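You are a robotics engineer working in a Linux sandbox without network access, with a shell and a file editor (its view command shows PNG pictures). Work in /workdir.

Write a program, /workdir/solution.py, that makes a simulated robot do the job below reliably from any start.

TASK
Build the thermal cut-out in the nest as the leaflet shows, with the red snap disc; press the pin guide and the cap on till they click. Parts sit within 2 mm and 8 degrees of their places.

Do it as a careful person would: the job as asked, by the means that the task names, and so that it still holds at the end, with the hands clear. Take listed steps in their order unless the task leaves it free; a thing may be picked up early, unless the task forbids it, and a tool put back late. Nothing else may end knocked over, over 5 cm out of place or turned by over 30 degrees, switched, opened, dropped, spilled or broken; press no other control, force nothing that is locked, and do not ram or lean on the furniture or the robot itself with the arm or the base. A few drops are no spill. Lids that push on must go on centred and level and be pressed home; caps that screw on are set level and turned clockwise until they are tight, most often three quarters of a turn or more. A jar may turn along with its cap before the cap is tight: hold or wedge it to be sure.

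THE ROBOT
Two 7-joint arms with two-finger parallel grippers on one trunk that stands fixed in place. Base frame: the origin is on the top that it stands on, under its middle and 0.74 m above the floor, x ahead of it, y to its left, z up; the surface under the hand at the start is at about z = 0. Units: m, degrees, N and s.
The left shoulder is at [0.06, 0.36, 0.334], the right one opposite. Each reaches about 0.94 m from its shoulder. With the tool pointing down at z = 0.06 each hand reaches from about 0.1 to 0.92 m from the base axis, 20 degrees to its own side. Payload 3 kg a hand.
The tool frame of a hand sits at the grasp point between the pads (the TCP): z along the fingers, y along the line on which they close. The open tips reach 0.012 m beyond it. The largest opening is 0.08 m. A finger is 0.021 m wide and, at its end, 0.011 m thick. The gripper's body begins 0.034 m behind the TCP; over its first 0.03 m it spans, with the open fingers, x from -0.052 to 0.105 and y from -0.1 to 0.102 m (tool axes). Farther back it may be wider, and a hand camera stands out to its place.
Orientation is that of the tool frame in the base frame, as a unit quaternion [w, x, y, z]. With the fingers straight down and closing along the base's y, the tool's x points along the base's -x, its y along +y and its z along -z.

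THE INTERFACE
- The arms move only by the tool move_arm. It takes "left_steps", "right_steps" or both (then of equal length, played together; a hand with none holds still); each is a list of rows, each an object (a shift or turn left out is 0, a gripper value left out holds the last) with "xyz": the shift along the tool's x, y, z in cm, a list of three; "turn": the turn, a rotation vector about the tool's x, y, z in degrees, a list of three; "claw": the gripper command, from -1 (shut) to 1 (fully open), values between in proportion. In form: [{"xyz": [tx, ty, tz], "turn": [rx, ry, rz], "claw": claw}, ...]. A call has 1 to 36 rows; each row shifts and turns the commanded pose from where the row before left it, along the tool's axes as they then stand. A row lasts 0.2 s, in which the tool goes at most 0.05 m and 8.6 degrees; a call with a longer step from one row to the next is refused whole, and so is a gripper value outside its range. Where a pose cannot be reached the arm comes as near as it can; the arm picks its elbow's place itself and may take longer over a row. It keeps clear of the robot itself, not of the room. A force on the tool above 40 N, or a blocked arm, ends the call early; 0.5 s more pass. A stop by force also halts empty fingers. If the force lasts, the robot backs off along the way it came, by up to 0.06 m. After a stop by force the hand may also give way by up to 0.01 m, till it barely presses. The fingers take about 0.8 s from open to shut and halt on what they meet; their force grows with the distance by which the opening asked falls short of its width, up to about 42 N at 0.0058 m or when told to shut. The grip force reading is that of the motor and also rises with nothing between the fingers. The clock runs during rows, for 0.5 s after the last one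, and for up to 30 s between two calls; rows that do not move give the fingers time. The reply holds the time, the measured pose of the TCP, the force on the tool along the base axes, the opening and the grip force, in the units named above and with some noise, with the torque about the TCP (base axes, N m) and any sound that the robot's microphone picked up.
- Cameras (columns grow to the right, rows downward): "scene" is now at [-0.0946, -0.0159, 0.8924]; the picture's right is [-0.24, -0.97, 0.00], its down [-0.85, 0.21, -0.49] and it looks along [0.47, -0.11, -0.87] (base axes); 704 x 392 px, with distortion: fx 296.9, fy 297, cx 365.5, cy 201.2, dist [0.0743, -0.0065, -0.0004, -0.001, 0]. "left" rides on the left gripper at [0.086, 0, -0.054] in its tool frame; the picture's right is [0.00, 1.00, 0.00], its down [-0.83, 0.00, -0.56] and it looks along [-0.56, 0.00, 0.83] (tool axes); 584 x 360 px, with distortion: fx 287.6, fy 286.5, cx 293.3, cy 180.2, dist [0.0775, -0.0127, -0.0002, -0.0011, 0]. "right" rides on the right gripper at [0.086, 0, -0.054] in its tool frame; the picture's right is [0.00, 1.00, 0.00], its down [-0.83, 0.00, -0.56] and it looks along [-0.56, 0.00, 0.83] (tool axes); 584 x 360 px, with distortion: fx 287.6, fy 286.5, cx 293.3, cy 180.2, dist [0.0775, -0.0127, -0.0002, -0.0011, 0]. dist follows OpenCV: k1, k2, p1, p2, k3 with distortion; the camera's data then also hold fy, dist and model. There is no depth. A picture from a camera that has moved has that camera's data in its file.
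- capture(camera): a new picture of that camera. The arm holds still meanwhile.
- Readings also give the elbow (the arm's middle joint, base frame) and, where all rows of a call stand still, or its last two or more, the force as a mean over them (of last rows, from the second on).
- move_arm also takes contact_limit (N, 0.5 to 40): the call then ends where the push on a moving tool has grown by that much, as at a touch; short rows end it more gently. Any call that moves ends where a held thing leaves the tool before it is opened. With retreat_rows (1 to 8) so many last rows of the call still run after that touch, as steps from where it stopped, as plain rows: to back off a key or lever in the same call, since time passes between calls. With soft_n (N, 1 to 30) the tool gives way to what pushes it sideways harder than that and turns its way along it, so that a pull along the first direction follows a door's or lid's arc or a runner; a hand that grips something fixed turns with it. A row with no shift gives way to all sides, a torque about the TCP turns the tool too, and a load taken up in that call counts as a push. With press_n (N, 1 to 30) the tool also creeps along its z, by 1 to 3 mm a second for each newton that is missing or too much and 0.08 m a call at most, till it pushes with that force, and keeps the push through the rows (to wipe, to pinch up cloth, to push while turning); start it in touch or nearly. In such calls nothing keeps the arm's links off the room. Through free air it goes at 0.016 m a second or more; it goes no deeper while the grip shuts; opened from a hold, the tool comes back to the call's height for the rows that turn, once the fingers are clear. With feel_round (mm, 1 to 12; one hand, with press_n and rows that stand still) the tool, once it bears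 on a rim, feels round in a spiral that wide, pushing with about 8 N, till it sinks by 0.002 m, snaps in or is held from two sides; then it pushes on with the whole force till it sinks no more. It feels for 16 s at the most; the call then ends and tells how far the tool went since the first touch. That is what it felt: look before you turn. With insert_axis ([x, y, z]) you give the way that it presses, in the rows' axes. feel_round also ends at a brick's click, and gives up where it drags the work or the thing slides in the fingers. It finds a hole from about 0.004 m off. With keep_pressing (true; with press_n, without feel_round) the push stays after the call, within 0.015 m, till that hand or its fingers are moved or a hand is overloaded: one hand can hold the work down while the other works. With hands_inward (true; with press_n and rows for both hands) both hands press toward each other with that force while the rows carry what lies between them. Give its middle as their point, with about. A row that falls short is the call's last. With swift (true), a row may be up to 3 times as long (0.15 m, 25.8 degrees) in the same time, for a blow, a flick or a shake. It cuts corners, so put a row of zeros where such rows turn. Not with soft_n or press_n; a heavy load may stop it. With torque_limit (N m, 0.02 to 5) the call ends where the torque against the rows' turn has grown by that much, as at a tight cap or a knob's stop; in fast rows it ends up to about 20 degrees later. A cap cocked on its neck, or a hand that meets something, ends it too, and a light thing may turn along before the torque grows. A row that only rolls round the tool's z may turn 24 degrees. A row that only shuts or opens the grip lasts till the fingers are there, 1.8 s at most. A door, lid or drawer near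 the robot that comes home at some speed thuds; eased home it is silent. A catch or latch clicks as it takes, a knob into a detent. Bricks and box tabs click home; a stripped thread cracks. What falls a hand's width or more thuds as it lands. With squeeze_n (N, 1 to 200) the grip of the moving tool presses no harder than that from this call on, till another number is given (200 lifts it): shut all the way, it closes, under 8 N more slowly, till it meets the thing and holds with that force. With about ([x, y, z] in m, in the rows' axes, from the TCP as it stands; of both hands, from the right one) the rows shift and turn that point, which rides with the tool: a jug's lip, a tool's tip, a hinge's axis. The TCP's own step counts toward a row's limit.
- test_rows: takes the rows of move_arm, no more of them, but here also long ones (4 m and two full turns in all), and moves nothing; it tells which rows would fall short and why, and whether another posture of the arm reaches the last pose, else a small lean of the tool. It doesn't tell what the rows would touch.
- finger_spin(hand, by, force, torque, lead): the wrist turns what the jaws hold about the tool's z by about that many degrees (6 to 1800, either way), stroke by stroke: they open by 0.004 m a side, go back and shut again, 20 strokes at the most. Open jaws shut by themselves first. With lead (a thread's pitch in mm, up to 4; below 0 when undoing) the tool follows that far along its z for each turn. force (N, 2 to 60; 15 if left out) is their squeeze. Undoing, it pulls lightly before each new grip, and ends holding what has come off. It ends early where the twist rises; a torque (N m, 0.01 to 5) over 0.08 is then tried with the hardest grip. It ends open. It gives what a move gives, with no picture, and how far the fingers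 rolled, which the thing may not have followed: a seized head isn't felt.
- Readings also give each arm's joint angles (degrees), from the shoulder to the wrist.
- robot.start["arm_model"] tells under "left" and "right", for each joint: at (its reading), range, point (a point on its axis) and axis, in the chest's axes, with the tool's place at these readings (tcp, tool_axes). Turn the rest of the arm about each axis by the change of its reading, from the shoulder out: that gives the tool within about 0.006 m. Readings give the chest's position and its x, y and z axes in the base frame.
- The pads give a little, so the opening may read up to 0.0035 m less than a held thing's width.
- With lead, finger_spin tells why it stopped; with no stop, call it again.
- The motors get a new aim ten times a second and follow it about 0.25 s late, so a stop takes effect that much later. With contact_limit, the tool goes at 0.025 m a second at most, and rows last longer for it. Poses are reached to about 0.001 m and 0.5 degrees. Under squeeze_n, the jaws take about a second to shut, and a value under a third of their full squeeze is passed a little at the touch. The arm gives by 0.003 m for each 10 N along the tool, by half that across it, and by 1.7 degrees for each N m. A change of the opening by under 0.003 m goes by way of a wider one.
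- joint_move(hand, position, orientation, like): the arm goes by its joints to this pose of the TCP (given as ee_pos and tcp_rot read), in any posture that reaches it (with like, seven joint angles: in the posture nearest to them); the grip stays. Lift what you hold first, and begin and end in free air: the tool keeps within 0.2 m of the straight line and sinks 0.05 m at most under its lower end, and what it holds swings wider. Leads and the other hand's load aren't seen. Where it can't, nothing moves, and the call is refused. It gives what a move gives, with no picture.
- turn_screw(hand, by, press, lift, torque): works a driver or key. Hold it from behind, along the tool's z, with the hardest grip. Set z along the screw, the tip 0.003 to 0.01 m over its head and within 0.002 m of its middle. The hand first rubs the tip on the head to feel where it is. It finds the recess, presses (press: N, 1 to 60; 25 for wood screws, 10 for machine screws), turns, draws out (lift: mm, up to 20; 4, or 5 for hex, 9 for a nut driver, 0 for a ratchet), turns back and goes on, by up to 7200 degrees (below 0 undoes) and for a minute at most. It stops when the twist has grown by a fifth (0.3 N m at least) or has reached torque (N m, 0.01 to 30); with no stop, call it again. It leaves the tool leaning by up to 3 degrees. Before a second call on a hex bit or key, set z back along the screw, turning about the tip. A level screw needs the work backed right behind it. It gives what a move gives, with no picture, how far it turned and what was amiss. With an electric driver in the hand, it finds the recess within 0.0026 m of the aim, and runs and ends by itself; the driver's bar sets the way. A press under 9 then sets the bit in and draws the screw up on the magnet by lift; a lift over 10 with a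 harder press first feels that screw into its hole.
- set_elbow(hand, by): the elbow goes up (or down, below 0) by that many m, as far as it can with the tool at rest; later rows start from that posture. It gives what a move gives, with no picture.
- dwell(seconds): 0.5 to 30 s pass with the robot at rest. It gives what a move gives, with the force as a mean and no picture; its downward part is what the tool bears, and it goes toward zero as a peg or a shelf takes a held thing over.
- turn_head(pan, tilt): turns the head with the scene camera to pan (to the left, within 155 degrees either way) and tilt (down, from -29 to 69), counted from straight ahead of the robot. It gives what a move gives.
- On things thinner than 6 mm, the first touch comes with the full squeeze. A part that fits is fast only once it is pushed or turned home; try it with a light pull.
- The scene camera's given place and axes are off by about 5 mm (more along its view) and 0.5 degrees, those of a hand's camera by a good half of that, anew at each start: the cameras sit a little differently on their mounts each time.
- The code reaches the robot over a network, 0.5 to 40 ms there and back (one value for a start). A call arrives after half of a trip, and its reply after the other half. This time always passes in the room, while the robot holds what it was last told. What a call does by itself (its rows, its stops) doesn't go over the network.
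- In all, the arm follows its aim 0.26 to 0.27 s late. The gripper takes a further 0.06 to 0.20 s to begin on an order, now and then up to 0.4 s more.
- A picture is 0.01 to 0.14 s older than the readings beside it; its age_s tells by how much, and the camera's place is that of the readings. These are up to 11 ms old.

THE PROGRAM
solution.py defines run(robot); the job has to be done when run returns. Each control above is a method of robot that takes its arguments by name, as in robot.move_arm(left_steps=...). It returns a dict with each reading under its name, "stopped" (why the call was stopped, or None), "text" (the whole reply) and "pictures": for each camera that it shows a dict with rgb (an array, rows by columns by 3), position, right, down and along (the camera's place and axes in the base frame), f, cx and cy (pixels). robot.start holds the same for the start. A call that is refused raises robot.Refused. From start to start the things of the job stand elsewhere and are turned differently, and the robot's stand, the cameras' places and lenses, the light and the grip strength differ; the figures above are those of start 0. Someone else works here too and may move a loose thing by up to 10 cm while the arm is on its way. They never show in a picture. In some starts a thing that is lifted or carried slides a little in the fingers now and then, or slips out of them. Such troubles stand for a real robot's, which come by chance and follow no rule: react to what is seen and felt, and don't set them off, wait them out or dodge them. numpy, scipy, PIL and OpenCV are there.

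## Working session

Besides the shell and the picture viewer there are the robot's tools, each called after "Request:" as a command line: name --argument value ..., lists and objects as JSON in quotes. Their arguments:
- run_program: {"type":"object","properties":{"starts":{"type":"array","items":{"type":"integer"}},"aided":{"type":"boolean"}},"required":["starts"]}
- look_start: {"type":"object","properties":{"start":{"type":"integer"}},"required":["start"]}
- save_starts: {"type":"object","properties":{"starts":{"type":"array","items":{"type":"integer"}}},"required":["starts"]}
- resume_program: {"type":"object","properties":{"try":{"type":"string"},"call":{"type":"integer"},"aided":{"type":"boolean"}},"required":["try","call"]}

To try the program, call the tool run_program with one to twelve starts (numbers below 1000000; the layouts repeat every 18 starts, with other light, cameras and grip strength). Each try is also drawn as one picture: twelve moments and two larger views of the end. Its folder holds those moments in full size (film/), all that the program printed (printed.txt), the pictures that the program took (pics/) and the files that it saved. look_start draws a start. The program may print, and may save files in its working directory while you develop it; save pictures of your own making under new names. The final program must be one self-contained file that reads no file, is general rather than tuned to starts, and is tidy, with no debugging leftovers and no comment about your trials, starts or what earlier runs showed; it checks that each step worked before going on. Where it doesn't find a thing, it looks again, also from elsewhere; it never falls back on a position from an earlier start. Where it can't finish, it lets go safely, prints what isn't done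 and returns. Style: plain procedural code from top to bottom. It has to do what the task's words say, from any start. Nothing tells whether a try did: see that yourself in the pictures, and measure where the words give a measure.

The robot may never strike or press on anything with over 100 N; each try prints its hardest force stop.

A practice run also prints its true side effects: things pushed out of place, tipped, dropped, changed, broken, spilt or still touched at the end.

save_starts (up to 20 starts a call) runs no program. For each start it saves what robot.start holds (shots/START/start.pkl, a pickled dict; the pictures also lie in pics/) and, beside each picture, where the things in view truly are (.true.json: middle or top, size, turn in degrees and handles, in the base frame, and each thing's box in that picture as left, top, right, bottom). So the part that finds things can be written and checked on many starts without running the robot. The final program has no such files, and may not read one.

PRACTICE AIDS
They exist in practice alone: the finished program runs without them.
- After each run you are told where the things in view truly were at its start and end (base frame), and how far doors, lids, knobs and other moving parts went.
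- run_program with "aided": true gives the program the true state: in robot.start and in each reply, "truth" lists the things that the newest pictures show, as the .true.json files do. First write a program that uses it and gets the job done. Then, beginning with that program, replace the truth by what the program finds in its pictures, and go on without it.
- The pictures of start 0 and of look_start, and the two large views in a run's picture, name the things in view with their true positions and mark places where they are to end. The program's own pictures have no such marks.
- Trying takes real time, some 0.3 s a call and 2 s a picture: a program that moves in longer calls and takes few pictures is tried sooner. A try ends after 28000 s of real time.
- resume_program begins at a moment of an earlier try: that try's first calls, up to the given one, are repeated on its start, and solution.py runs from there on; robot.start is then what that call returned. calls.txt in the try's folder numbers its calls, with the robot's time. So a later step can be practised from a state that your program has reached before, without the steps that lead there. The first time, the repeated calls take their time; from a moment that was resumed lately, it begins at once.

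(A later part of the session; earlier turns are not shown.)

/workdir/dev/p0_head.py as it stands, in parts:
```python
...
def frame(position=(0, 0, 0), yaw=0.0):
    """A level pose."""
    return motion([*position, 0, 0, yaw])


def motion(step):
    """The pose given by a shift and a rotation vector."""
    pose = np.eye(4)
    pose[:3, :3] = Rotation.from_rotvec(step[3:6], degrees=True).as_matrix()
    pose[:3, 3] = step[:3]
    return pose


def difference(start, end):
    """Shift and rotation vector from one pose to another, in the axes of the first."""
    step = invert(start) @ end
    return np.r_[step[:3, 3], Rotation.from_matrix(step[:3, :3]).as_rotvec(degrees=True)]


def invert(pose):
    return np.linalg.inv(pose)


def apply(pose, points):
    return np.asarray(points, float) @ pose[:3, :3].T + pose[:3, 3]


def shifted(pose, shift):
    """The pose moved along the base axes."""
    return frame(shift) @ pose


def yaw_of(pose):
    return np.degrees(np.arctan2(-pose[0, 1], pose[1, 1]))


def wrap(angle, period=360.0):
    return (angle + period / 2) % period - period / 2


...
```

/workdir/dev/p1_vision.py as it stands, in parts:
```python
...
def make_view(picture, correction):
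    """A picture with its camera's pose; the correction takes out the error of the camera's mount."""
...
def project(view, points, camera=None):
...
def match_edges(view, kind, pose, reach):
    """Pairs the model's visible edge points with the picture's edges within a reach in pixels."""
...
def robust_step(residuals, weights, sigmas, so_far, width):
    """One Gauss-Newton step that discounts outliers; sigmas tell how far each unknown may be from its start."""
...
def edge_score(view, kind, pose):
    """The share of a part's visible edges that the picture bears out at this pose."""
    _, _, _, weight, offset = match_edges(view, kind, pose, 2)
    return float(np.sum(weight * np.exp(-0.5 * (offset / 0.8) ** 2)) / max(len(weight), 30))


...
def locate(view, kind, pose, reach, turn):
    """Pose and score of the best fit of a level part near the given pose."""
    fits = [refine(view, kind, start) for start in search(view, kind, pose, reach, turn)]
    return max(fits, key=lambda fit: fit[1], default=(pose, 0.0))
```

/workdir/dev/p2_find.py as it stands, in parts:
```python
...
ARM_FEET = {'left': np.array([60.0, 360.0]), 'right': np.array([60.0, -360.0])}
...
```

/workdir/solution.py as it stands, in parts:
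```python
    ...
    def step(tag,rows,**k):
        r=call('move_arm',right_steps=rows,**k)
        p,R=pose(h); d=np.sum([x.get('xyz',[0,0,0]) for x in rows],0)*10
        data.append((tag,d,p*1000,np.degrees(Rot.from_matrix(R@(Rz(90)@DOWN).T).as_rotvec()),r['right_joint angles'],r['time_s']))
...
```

View /workdir/m1.png

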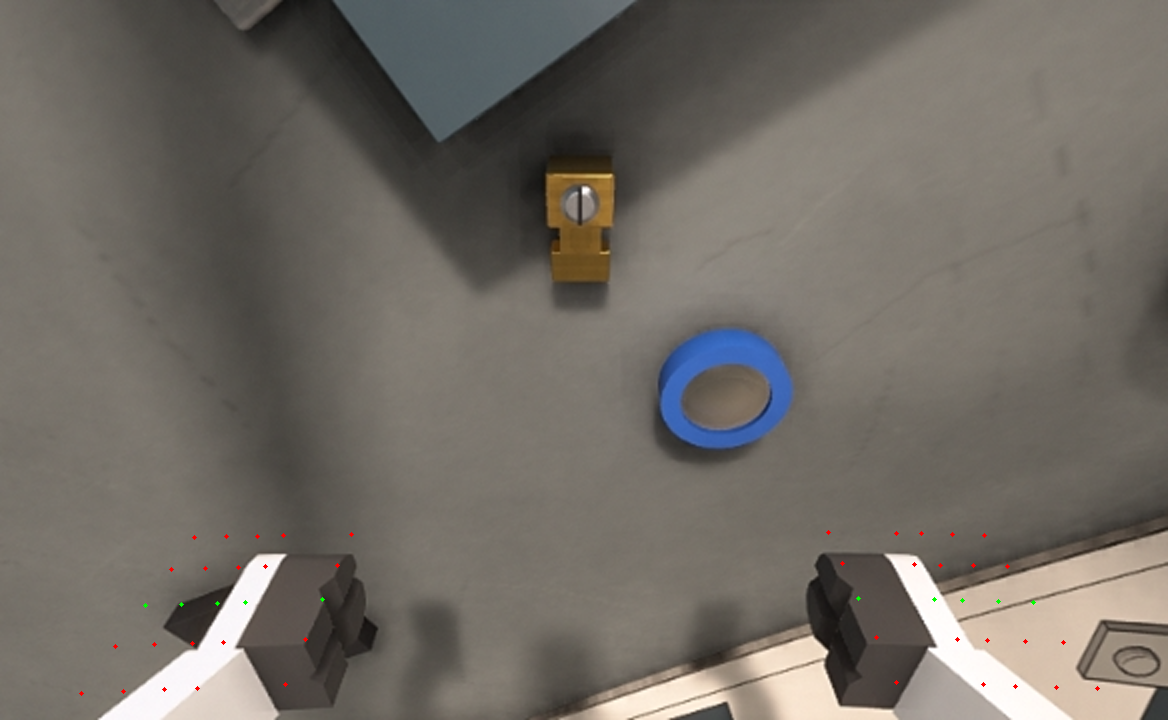

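```bash
cd /workdir; cat > dev/p3_robot.py <<'E'


# ---------------------------------------------------------------- moving the arms

HANDS = ('left', 'right')
SIDE = {'left': 1, 'right': -1}
DOWN = np.diag([-1.0, 1.0, -1.0, 1.0])
TIP = 12.0

# What is known during a run: the robot, its last reply, the hands' aims and cameras, and the things on the table.
world = {}


class Unfinished(Exception):
    """The job cannot go on; the argument says why."""


def ask(control, **arguments):
    reply = getattr(world['robot'], control)(**arguments)
    if 'left_ee_pos' in reply:
        world['reply'] = reply
        note_reply(control, arguments, reply)
    return reply


def tool_pose(hand):
    w, x, y, z = world['reply'][hand + '_tcp_rot']
    pose = frame(1000 * np.array(world['reply'][hand + '_ee_pos']))
    pose[:3, :3] = Rotation.from_quat([x, y, z, w]).as_matrix()
    return pose


def opening(hand):
    return 1000 * world['reply'][hand + '_opening']


def pointing_down(position, yaw=0.0, lean=0.0):
    """A tool pose with the fingers down; a lean about the line on which they close lifts the camera's side."""
    return frame(position, yaw) @ motion([0, 0, 0, 0, lean, 0]) @ DOWN


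def wrist_yaw(hand, pose):
    """The tool's yaw, counted in the turn that the wrist can make at this place."""
    x, y = pose[:2, 3] - ARM_FEET[hand]
    middle = np.degrees(np.arctan2(y, x)) - 45 * SIDE[hand]
    return middle + wrap(yaw_of(pose) - middle)


def path(hand, stations, step=45.0, turn=8.0):
    """Poses along straight lines through the stations, the first one included."""
    poses = [stations[0]]
    for start, end in zip(stations, stations[1:]):
        shift, spin = end[:3, 3] - start[:3, 3], wrist_yaw(hand, end) - wrist_yaw(hand, start)
        rest = difference(start, frame(yaw=-spin) @ end)[3:]
        count = int(np.ceil(max(np.linalg.norm(shift) / step, (abs(spin) + np.linalg.norm(rest)) / turn, 1e-6)))
        for share in np.arange(1, count + 1) / count:
            pose = frame(yaw=share * spin) @ start @ motion([0, 0, 0, *(share * rest)])
            pose[:3, 3] = start[:3, 3] + share * shift
            poses.append(pose)
    return poses


def rows_along(poses):
    steps = [difference(start, end) for start, end in zip(poses, poses[1:])]
    return [{'xyz': (step[:3] / 10).tolist(), 'turn': step[3:].tolist()} for step in steps]


def in_reach(hand, stations):
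    """Whether the arm can go through these stations from where it is."""
    rows = rows_along(path(hand, [world['aim'][hand]] + stations, 400.0, 120.0))
    try:
        text = ask('test_rows', **{hand + '_steps': rows})['text']
    except world['robot'].Refused:
        return False
    note('   test', hand, text[:150])
    return 'fall short' not in text


def move(hand, stations, step=45.0, **options):
    """Moves a hand through the stations; tells whether it got there without a stop."""
    poses = path(hand, [world['aim'][hand]] + stations, step)
    for first in range(0, len(poses) - 1, 36):
        part = poses[first:first + 37]
        reply = ask('move_arm', **{hand + '_steps': rows_along(part)}, **options)
        miss = difference(tool_pose(hand), part[-1])
        if reply['stopped'] or np.linalg.norm(miss[:3]) > 6 or np.linalg.norm(miss[3:]) > 3:
            world['aim'][hand] = tool_pose(hand)
            return False
        world['aim'][hand] = part[-1]
    return True


def settle(hand, target, tolerance=0.35):
    """Brings the tool's measured pose onto a target close by."""
    for _ in range(8):
        miss = difference(tool_pose(hand), target)
        if np.linalg.norm(miss[:2]) < tolerance and abs(miss[2]) < 3 * tolerance and np.abs(miss[3:]).max() < tolerance:
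            break
        share = 1.0 if np.linalg.norm(miss[:3]) > 1.5 else 0.7
        world['aim'][hand] = target @ invert(motion(share * miss))
        move(hand, [target], 10.0)
    note('   settled', _, difference(tool_pose(hand), target))
    world['aim'][hand] = target


def raise_by(hand, height, step=20.0):
    return move(hand, [shifted(world['aim'][hand], (0, 0, height))], step)


def set_fingers(hand, width, squeeze=200):
    ask('move_arm', **{hand + '_steps': [{'claw': float(np.clip(width / 40 - 1, -1, 1))}, {}, {}]}, squeeze_n=squeeze)


def finger_boxes(width):
    """The fingers at this opening, as the low and high corners of boxes in the tool's frame."""
    return [(np.array([-10.5, min(s * inner, s * outer), top]), np.array([10.5, max(s * inner, s * outer), bottom]))
            for inner, outer, top, bottom in ((width / 2, width / 2 + 14, -10, TIP), (width / 2 + 2, width / 2 + 26, -34, -10))
            for s in (-1, 1)]


def look(hand, blockers=()):
    """A picture from a hand at rest."""
    ask('dwell', seconds=0.5)
    view = make_view(ask('capture', camera=hand)['pictures'][hand], world['correction'][hand])
    view.update(hand=hand, tool=tool_pose(hand), fingers=finger_boxes(opening(hand)), blockers=list(blockers),
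                table=world['table'].get(hand))
    note_view(view)
    return view
E
cat > dev/p4_calib.py <<'E'


def fit_camera(views, nest):
    """Fits the error of a camera's mount and the nest's pose to pictures of the empty nest."""
    free = np.eye(6)[[0, 1, 5]]
    sigmas, total = np.array([3, 3, 4, 0.4, 0.4, 0.4, 30, 30, 30.0]), np.zeros(9)
    fits = [locate(view, 'nest', nest, 14, 4)[0] for view in views]
    for reach in (3, 3, 3, 2, 2):
        matches = [match_edges(view, 'nest', pose, reach) for view, pose in zip(views, fits)]

        def residuals(step):
            mount, pose = motion((total + step)[:6]), nest @ motion((total + step)[6:] @ free)
            return np.concatenate([((project(view, apply(pose, points), view['given'] @ mount) - targets) * normals).sum(1)
                                   for view, (points, targets, normals, _, _) in zip(views, matches)])

        width = 0.25 * reach if total.any() else 5.0
        total = total + robust_step(residuals, np.concatenate([m[3] for m in matches]) / 3, sigmas, total, width)
        fits = [nest @ motion(total[6:] @ free)] * len(views)
        for view in views:
            view['camera'] = view['given'] @ motion(total[:6])
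    return total[:6], fits[0], min(edge_score(view, 'nest', fits[0]) for view in views)
E
cat > dev/notes_dev.py <<'E'


import pickle, time
np.set_printoptions(precision=2, suppress=True, linewidth=200)
DEV = {'calls': 0, 'views': 0}


def note(*a):
    t = world['reply']['time_s'] if 'reply' in world else 0
    open('log.txt', 'a').write('[%d %.0fs] ' % (DEV['calls'], t) + ' '.join(('%.2f' % x if isinstance(x, float) else str(x)) for x in a) + '\n')


def note_reply(control, arguments, reply):
    DEV['calls'] += 1
    open('replies.txt', 'a').write('%d %s %s\n%s\n' % (DEV['calls'], control, {k: (v if 'steps' not in k else len(v)) for k, v in arguments.items()}, reply['text']))
    if reply.get('stopped'):
        note('   stopped:', reply['stopped'])
    for key in reply:
        if 'sound' in key or 'hear' in key:
            note('   sound:', key, reply[key])
    if reply.get('truth'):
        DEV['truth'] = reply['truth']


def note_view(view):
    DEV['views'] += 1
    small = {k: v for k, v in view.items() if k not in ('image', 'maps')}
    small['rgb'] = world['reply']['pictures'][view['hand']]['rgb']
    small['truth'] = world['reply'].get('truth')
    pickle.dump(small, open('v%03d.pkl' % DEV['calls'], 'wb'))


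def pp(pose):
    return np.r_[pose[:3, 3], yaw_of(pose), np.degrees(np.arccos(np.clip(abs(pose[2, 2]), 0, 1)))].round(2)
E
cat > dev/e6.py <<'E'

def run(robot):
    world.update(robot=robot, reply=robot.start, table={}, correction={h: np.zeros(6) for h in HANDS})
    world['aim'] = {h: tool_pose(h) for h in HANDS}
    move('left', [shifted(world['aim']['left'], (0, 0, 50)), pointing_down((360, 420, 330))])
    h = 'right'
    nest = frame((300, -140, 0), -90)
    move(h, [shifted(world['aim'][h], (0, 0, 40))])
    views = []
    for yaw, off, z in ((-45, (10, 30), 110), (45, (-20, -60), 180), (135, (10, 20), 80), (190, (-30, 50), 140)):
        p = apply(frame(nest[:3, 3], yaw), [*off, z])
        t = pointing_down(p, yaw)
        note('reach', in_reach(h, [t]))
        move(h, [t])
        views.append(look(h))
    c, nest, score = fit_camera(views, nest)
    note('calib', c, pp(nest), score)
    world['correction'][h] = c
    for w in (40, 0):
        set_fingers(h, w); note('opening', opening(h)); look(h)
    def touch(name, local, z):
        t = pointing_down(apply(nest, [*local, z + TIP + 4]), 90)
        move(h, [shifted(t, (0, 0, 30)), t]); settle(h, t)
        for i in range(14):
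            move(h, [shifted(world['aim'][h], (0, 0, -0.6))], 1.0)
            r = ask('dwell', seconds=0.5)
            f = r.get(h + '_mean force', r[h + '_wrist_force'])
            note(name, tool_pose(h)[2, 3], world['aim'][h][2, 3], f)
            if abs(f[2]) > 6: break
        raise_by(h, 40)
    touch('pocket', (0, 0), 16)
    touch('top', (45, 0), 20.5)
    touch('table', (0, -75), 0)
    # side touches on the nest's end with the tool's x, both ways round
    for yaw in (0, 180):
        t = pointing_down(apply(nest, [20, -40 - 10.5 - 4, 14 + TIP]), yaw)
        move(h, [shifted(t, (0, 0, 40)), t]); settle(h, t)
        for i in range(18):
            move(h, [shifted(world['aim'][h], nest[:3, 1] * 0.6)], 1.0)
            r = ask('dwell', seconds=0.5)
            f = r.get(h + '_mean force', r[h + '_wrist_force'])
            note('side', yaw, apply(invert(nest), tool_pose(h)[:3, 3]), f)
            if abs(f[0]) > 5: break
        move(h, [t]); raise_by(h, 40)
E
cat > dev/build.sh <<'E'
#!/bin/bash
# usage: build.sh part...   (dev build with notes)
cd /workdir/dev; cat "$@" notes_dev.py > ../solution.py; python3 -m py_compile ../solution.py
E
chmod +x dev/build.sh; dev/build.sh p0_head.py p1_vision.py p2_find.py p3_robot.py p4_calib.py e6.py
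```

```text
(no output)
```

Request:
run_program --starts '[0]' --aided true

```text
start 0: the program crashed; ended at 7 s after 6 calls; force stops 0; side effects: none; picture: runs/009_start0/film.png
truly, at the start (base frame, m): ceramic body middle [0.28, 0.079, 0.012], turned -107.0 degrees; terminal block middle [0.367, -0.186, 0.007], turned 148.0 degrees; terminal block middle [0.184, -0.17, 0.007], turned -118.0 degrees; contact bridge middle [0.222, -0.082, 0.007], turned -82.0 degrees; red snap disc middle [0.43, -0.005, 0.004], turned 122.0 degrees; pin guide middle [0.431, -0.342, 0.006], turned 84.0 degrees; sensing cap middle [0.448, -0.07, 0.006], turned 169.0 degrees; leaflet middle [0.622, -0.176, 0.133], turned -88.0 degrees; blue snap disc middle [0.42, -0.18, 0.004], turned 90.0 degrees; thumb nut middle [0.44, 0.26, 0.008], turned 90.0 degrees; thumb nut middle [0.38, 0.26, 0.008], turned 90.0 degrees; brass spacer middle [0.44, 0.33, 0.006], turned -90.0 degrees; cartridge heater middle [0.308, 0.258, 0.03], turned -90.0 degrees; dial thermometer middle [0.308, 0.32, 0.041], turned -90.0 degrees; brass spacer middle [0.38, 0.33, 0.006], turned -90.0 degrees; ceramic stand-off middle [0.44, 0.395, 0.01], turned -90.0 degrees
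truly, at the end (base frame, m): ceramic body middle [0.28, 0.079, 0.012], turned -107.0 degrees; terminal block middle [0.367, -0.186, 0.007], turned 148.0 degrees; terminal block middle [0.184, -0.17, 0.007], turned -118.0 degrees; contact bridge middle [0.222, -0.082, 0.007], turned -82.0 degrees; red snap disc middle [0.43, -0.005, 0.004], turned 122.0 degrees; pin guide middle [0.431, -0.342, 0.006], turned 84.0 degrees; sensing cap middle [0.448, -0.07, 0.006], turned 169.0 degrees; blue snap disc middle [0.42, -0.18, 0.004], turned 90.0 degrees; dial thermometer middle [0.308, 0.32, 0.041], turned -90.0 degrees; leaflet middle [0.622, -0.176, 0.133], turned -88.0 degrees; cartridge heater middle [0.308, 0.382, 0.03], turned -90.0 degrees; ceramic stand-off middle [0.38, 0.395, 0.01], turned -90.0 degrees; sample switch middle [0.252, 0.386, 0.022], turned -90.0 degrees; ceramic stand-off middle [0.44, 0.395, 0.01], turned -90.0 degrees; sample switch middle [0.252, 0.342, 0.022], turned -90.0 degrees; brass spacer middle [0.38, 0.33, 0.006], turned -90.0 degrees
Traceback (most recent call last):
  File "solution.py", line 713, in run
    views.append(look(h))
                 ~~~~^^^
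  File "solution.py", line 676, in look
    note_view(view)
    ~~~~~~~~~^^^^^^
  File "solution.py", line 770, in note_view
    small['rgb'] = world['reply']['pictures'][view['hand']]['rgb']
                   ~~~~~~~~~~~~~~~~~~~~~~~~~~^^^^^^^^^^^^^^
KeyError: 'right'
```

```bash
cd /workdir; python3 - <<'E'
s=open('dev/p3_robot.py').read()
s=s.replace("""        world['reply'] = reply
        note_reply(control, arguments, reply)
""","""        world['reply'] = reply
    note_reply(control, arguments, reply)
""")
open('dev/p3_robot.py','w').write(s)
s=open('dev/notes_dev.py').read()
s=s.replace("""    DEV['calls'] += 1
""","""    DEV['calls'] += 1
    DEV['last'] = reply
""").replace("world['reply']['pictures']","DEV['last']['pictures']").replace("world['reply'].get('truth')","DEV['last'].get('truth')")
open('dev/notes_dev.py','w').write(s)
E
dev/build.sh p0_head.py p1_vision.py p2_find.py p3_robot.py p4_calib.py e6.py; cat runs/009_start0/calls.txt; head -c 2500 runs/009_start0/replies.txt
```

```text
1 2.8 s move_arm
2 3.5 s move_arm
3 3.6 s test_rows
4 5.9 s move_arm
5 6.9 s dwell
6 6.9 s capture
1 move_arm {'left_steps': 11}
time_s: 2.8
left_ee_pos: [0.3609, 0.4187, 0.33]
left_tcp_rot: [0.001, 0.0, 1.0, -0.003]
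left_wrist_force: [-0.6, 0.3, -0.1]
left_ft_torque: [0.04, 0.03, 0.03]
left_opening: 0.0802
left_grip_force: 0.0
left_joint angles: [5.7, -46.8, -15.5, 158.6, -11.8, 67.5, -0.5]
left_elbow: [-0.1117, 0.3957, 0.609]
right_ee_pos: [0.4787, -0.3431, 0.2754]
right_tcp_rot: [0.0, 0.0, 1.0, 0.0]
right_wrist_force: [0.4, -0.5, -1.2]
right_ft_torque: [0.0, -0.01, -0.01]
right_opening: 0.08
right_grip_force: 0.0
right_joint angles: [0.9, -18.0, 1.4, 147.0, 0.6, 51.0, 1.8]
right_elbow: [0.0388, -0.3596, 0.6598]
left joints allow a turn about the tool's z of: [250.0, -190.0]
chest position: [0.0001, 0.0, 0.334]
chest axes: [[1.0, 0.0001, 0.0], [-0.0001, 1.0, 0.0], [0.0, 0.0, 1.0]]
head pan, tilt: [-13.7, 60.9]
2 move_arm {'right_steps': 1}
time_s: 3.5
left_ee_pos: [0.3611, 0.4188, 0.3301]
left_tcp_rot: [0.0, 0.0, 1.0, 0.0]
left_wrist_force: [-0.9, -0.1, -0.3]
left_ft_torque: [-0.03, -0.01, -0.01]
left_opening: 0.0802
left_grip_force: 0.1
left_joint angles: [5.7, -46.7, -15.3, 158.5, -12.0, 67.6, -0.3]
left_elbow: [-0.1148, 0.3977, 0.606]
right_ee_pos: [0.4789, -0.3433, 0.3158]
right_tcp_rot: [0.001, 0.0, 1.0, 0.0]
right_wrist_force: [-0.5, 0.4, -0.3]
right_ft_torque: [-0.02, -0.01, 0.03]
right_opening: 0.08
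right_grip_force: 0.1
right_joint angles: [0.9, -21.3, 1.3, 143.6, 0.6, 57.6, 1.8]
right_elbow: [0.0206, -0.3616, 0.6559]
right joints allow a turn about the tool's z of: [160.0, -260.0]
chest position: [0.0001, 0.0, 0.334]
chest axes: [[1.0, 0.0, 0.0], [0.0, 1.0, 0.0], [0.0, 0.0, 1.0]]
head pan, tilt: [-13.7, 60.9]
3 move_arm {'right_steps': 8}
time_s: 5.9
left_ee_pos: [0.361, 0.4189, 0.3302]
left_tcp_rot: [0.0, 0.0, 1.0, 0.0]
left_wrist_force: [-0.4, -0.3, 0.7]
left_ft_torque: [0.02, 0.02, -0.02]
left_opening: 0.0802
left_grip_force: 0.0
left_joint angles: [5.7, -46.7, -15.3, 158.5, -12.0, 67.6, -0.3]
left_elbow: [-0.1139, 0.4021, 0.6092]
right_ee_pos: [0.3277, -0.1265, 0.1096]
right_tcp_rot: [-0.002, 0.384, 0.923, 0.001]
right_wrist_force: [-0.5, -0.2, 0.1]
right_ft_torque: [0.01, 0.03, 0.0]
right_opening: 0.08
right_grip_force: 0.0
right_joint angles: [7.5, -3.6, 35.3, 164.2, 7.3, 18.9, 80.9]
right_elbow: [0.0991, -0.3083, 0.6573]
right joints allow a turn about the tool's z of: [40.0, -290.0]
chest position: [0.0001, 0.0, 0.334]
chest axes: [[1.0, 0.0001, 0.0], [-0.0001, 1.0, 0.0], [0.0, 0.0, 1.0]]
head pan, tilt: [-13.7, 60.9]
4 dwell {'secon
```

Request:
run_program --starts '[0]' --aided true

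```text
start 0: the program ran to its end; ended at 142 s after 139 calls; force stops 0; side effects: none; picture: runs/010_start0/film.png
truly, at the start (base frame, m): ceramic body middle [0.28, 0.079, 0.012], turned -107.0 degrees; terminal block middle [0.367, -0.186, 0.007], turned 148.0 degrees; terminal block middle [0.184, -0.17, 0.007], turned -118.0 degrees; contact bridge middle [0.222, -0.082, 0.007], turned -82.0 degrees; red snap disc middle [0.43, -0.005, 0.004], turned 122.0 degrees; pin guide middle [0.431, -0.342, 0.006], turned 84.0 degrees; sensing cap middle [0.448, -0.07, 0.006], turned 169.0 degrees; leaflet middle [0.622, -0.176, 0.133], turned -88.0 degrees; blue snap disc middle [0.42, -0.18, 0.004], turned 90.0 degrees; thumb nut middle [0.44, 0.26, 0.008], turned 90.0 degrees; thumb nut middle [0.38, 0.26, 0.008], turned 90.0 degrees; brass spacer middle [0.44, 0.33, 0.006], turned -90.0 degrees; cartridge heater middle [0.308, 0.258, 0.03], turned -90.0 degrees; dial thermometer middle [0.308, 0.32, 0.041], turned -90.0 degrees; brass spacer middle [0.38, 0.33, 0.006], turned -90.0 degrees; ceramic stand-off middle [0.44, 0.395, 0.01], turned -90.0 degrees
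truly, at the end (base frame, m): ceramic body middle [0.28, 0.079, 0.012], turned -107.0 degrees; terminal block middle [0.184, -0.17, 0.007], turned -118.0 degrees; contact bridge middle [0.222, -0.082, 0.007], turned -82.0 degrees; red snap disc middle [0.43, -0.005, 0.004], turned 122.0 degrees; sensing cap middle [0.448, -0.07, 0.006], turned 169.0 degrees; dial thermometer middle [0.308, 0.32, 0.041], turned -90.0 degrees; cartridge heater middle [0.308, 0.382, 0.03], turned -90.0 degrees; ceramic stand-off middle [0.38, 0.395, 0.01], turned -90.0 degrees; sample switch middle [0.252, 0.386, 0.022], turned -90.0 degrees; ceramic stand-off middle [0.44, 0.395, 0.01], turned -90.0 degrees; sample switch middle [0.252, 0.342, 0.022], turned -90.0 degrees; brass spacer middle [0.38, 0.33, 0.006], turned -90.0 degrees; finger guard middle [0.44, 0.57, 0.036], turned -90.0 degrees; cartridge heater middle [0.308, 0.258, 0.03], turned -90.0 degrees; brass spacer middle [0.44, 0.33, 0.006], turned -90.0 degrees; sample switch middle [0.252, 0.298, 0.022], turned -90.0 degrees
```

```bash
cd /workdir; cat runs/010_start0/log.txt
```

```text
[3 4s]    test right every row is in reach
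[3 4s] reach True
[7 8s]    test right every row is in reach
[7 8s] reach True
[11 12s]    test right every row is in reach
[11 12s] reach True
[15 16s]    test right every row is in reach
[15 16s] reach True
[18 20s] calib [-0.13 -4.05 -0.87 -0.06  0.23 -0.16] [ 299.5  -139.85    0.    -89.81    0.  ] 0.64
[19 23s] opening 40.20
[22 25s] opening 0.20
[25 30s]    settled 0 [-0.15 -0.    0.5  -0.08 -0.24  0.  ]
[27 31s] pocket 32.10 31.40 [0.23, -0.12, -0.1]
[29 33s] pocket 31.20 30.80 [-0.08, -0.16, -0.11]
[31 35s] pocket 30.00 30.20 [0.15, -0.1, 0.0]
[33 37s] pocket 30.00 29.60 [0.19, 0.06, -0.08]
[35 38s] pocket 29.20 29.00 [-0.23, 0.15, 0.04]
[37 40s] pocket 28.10 28.40 [0.06, 0.09, 0.55]
[39 42s] pocket 28.10 27.80 [0.32, -0.2, 0.48]
[41 44s] pocket 28.10 27.20 [-0.7, -0.67, 3.15]
[43 46s] pocket 28.10 26.60 [-0.61, -0.51, 3.24]
[45 48s] pocket 28.10 26.00 [-1.42, -1.29, 6.17]
[49 51s]    settled 2 [ 0.05 -0.06 -0.1  -0.   -0.32  0.16]
[51 53s] top 35.50 35.90 [0.0, -0.24, 0.13]
[53 55s] top 35.50 35.30 [0.03, 0.0, 0.02]
[55 56s] top 34.50 34.70 [-0.03, -0.11, -0.21]
[57 58s] top 34.00 34.10 [0.21, 0.13, -0.03]
[59 60s] top 33.10 33.50 [-0.03, -0.22, 1.51]
[61 62s] top 33.10 32.90 [-0.11, -0.03, 0.81]
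[63 64s] top 33.10 32.30 [-0.76, -0.38, 3.09]
[65 66s] top 33.10 31.70 [-1.35, -0.81, 6.43]
[67 69s]    settled 0 [-0.2  -0.11 -0.6  -0.24  0.08  0.  ]
[69 71s] table 14.40 15.40 [0.07, -0.07, 0.08]
[71 73s] table 14.40 14.80 [-0.02, 0.06, 0.02]
[73 74s] table 13.70 14.20 [0.18, 0.01, 0.31]
[75 76s] table 13.70 13.60 [0.01, -0.02, -0.09]
[77 78s] table 12.70 13.00 [0.2, 0.26, -0.35]
[79 80s] table 12.10 12.40 [-0.21, -0.14, -0.28]
[81 82s] table 12.10 11.80 [-0.07, 0.08, -0.06]
[83 83s] table 12.10 11.20 [-0.05, 0.76, 5.22]
[85 85s] table 12.10 10.60 [0.32, 1.07, 10.34]
[88 91s]    settled 1 [ 0.03 -0.13 -0.3  -0.34 -0.11  0.  ]
[90 93s] side 0 [ 19.77 -53.37  25.6 ] [-0.11, -0.09, 0.03]
[92 95s] side 0 [ 19.77 -53.37  25.6 ] [-0.12, 0.14, -0.19]
[94 96s] side 0 [ 20.37 -52.47  25.6 ] [0.06, 0.01, -0.06]
[96 98s] side 0 [ 20.37 -52.47  25.6 ] [-0.04, 0.16, 0.04]
[98 100s] side 0 [ 20.28 -51.47  25.6 ] [-0.11, 0.02, 0.14]
[100 102s] side 0 [ 19.78 -50.27  25.6 ] [-0.19, -0.03, 0.03]
[102 104s] side 0 [ 19.78 -50.27  25.6 ] [0.02, -0.01, 0.24]
[104 105s] side 0 [ 19.88 -49.97  25.6 ] [-2.53, 0.66, 0.57]
[106 107s] side 0 [ 19.88 -49.97  25.6 ] [-3.77, 0.86, 0.69]
[108 109s] side 0 [ 19.88 -49.97  25.6 ] [-7.42, 1.15, 1.25]
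[115 121s]    settled 4 [ 0.07 -0.17 -0.6  -0.11  0.   -0.11]
[117 122s] side 180 [ 19.27 -54.27  25.3 ] [-0.06, -0.03, 0.04]
[119 124s] side 180 [ 19.27 -54.27  25.3 ] [-0.11, 0.12, -0.11]
[121 126s] side 180 [ 19.67 -53.37  25.4 ] [0.04, 0.09, -0.2]
[123 128s] side 180 [ 19.87 -52.27  25.3 ] [-0.09, -0.11, 0.06]
[125 130s] side 180 [ 19.87 -52.27  25.3 ] [-0.33, 0.03, 0.12]
[127 131s] side 180 [ 20.18 -51.27  25.3 ] [-0.13, 0.12, 0.03]
[129 133s] side 180 [ 20.18 -51.27  25.3 ] [-0.07, -0.03, -0.26]
[131 135s] side 180 [ 19.78 -50.17  25.7 ] [-0.02, 0.06, 0.15]
[133 137s] side 180 [ 19.78 -49.97  25.7 ] [-2.88, 0.37, 0.5]
[135 139s] side 180 [ 19.78 -49.97  25.7 ] [-4.86, -2.03, 0.58]
[137 140s] side 180 [ 19.78 -49.97  25.7 ] [-7.86, -1.64, 1.68]
```

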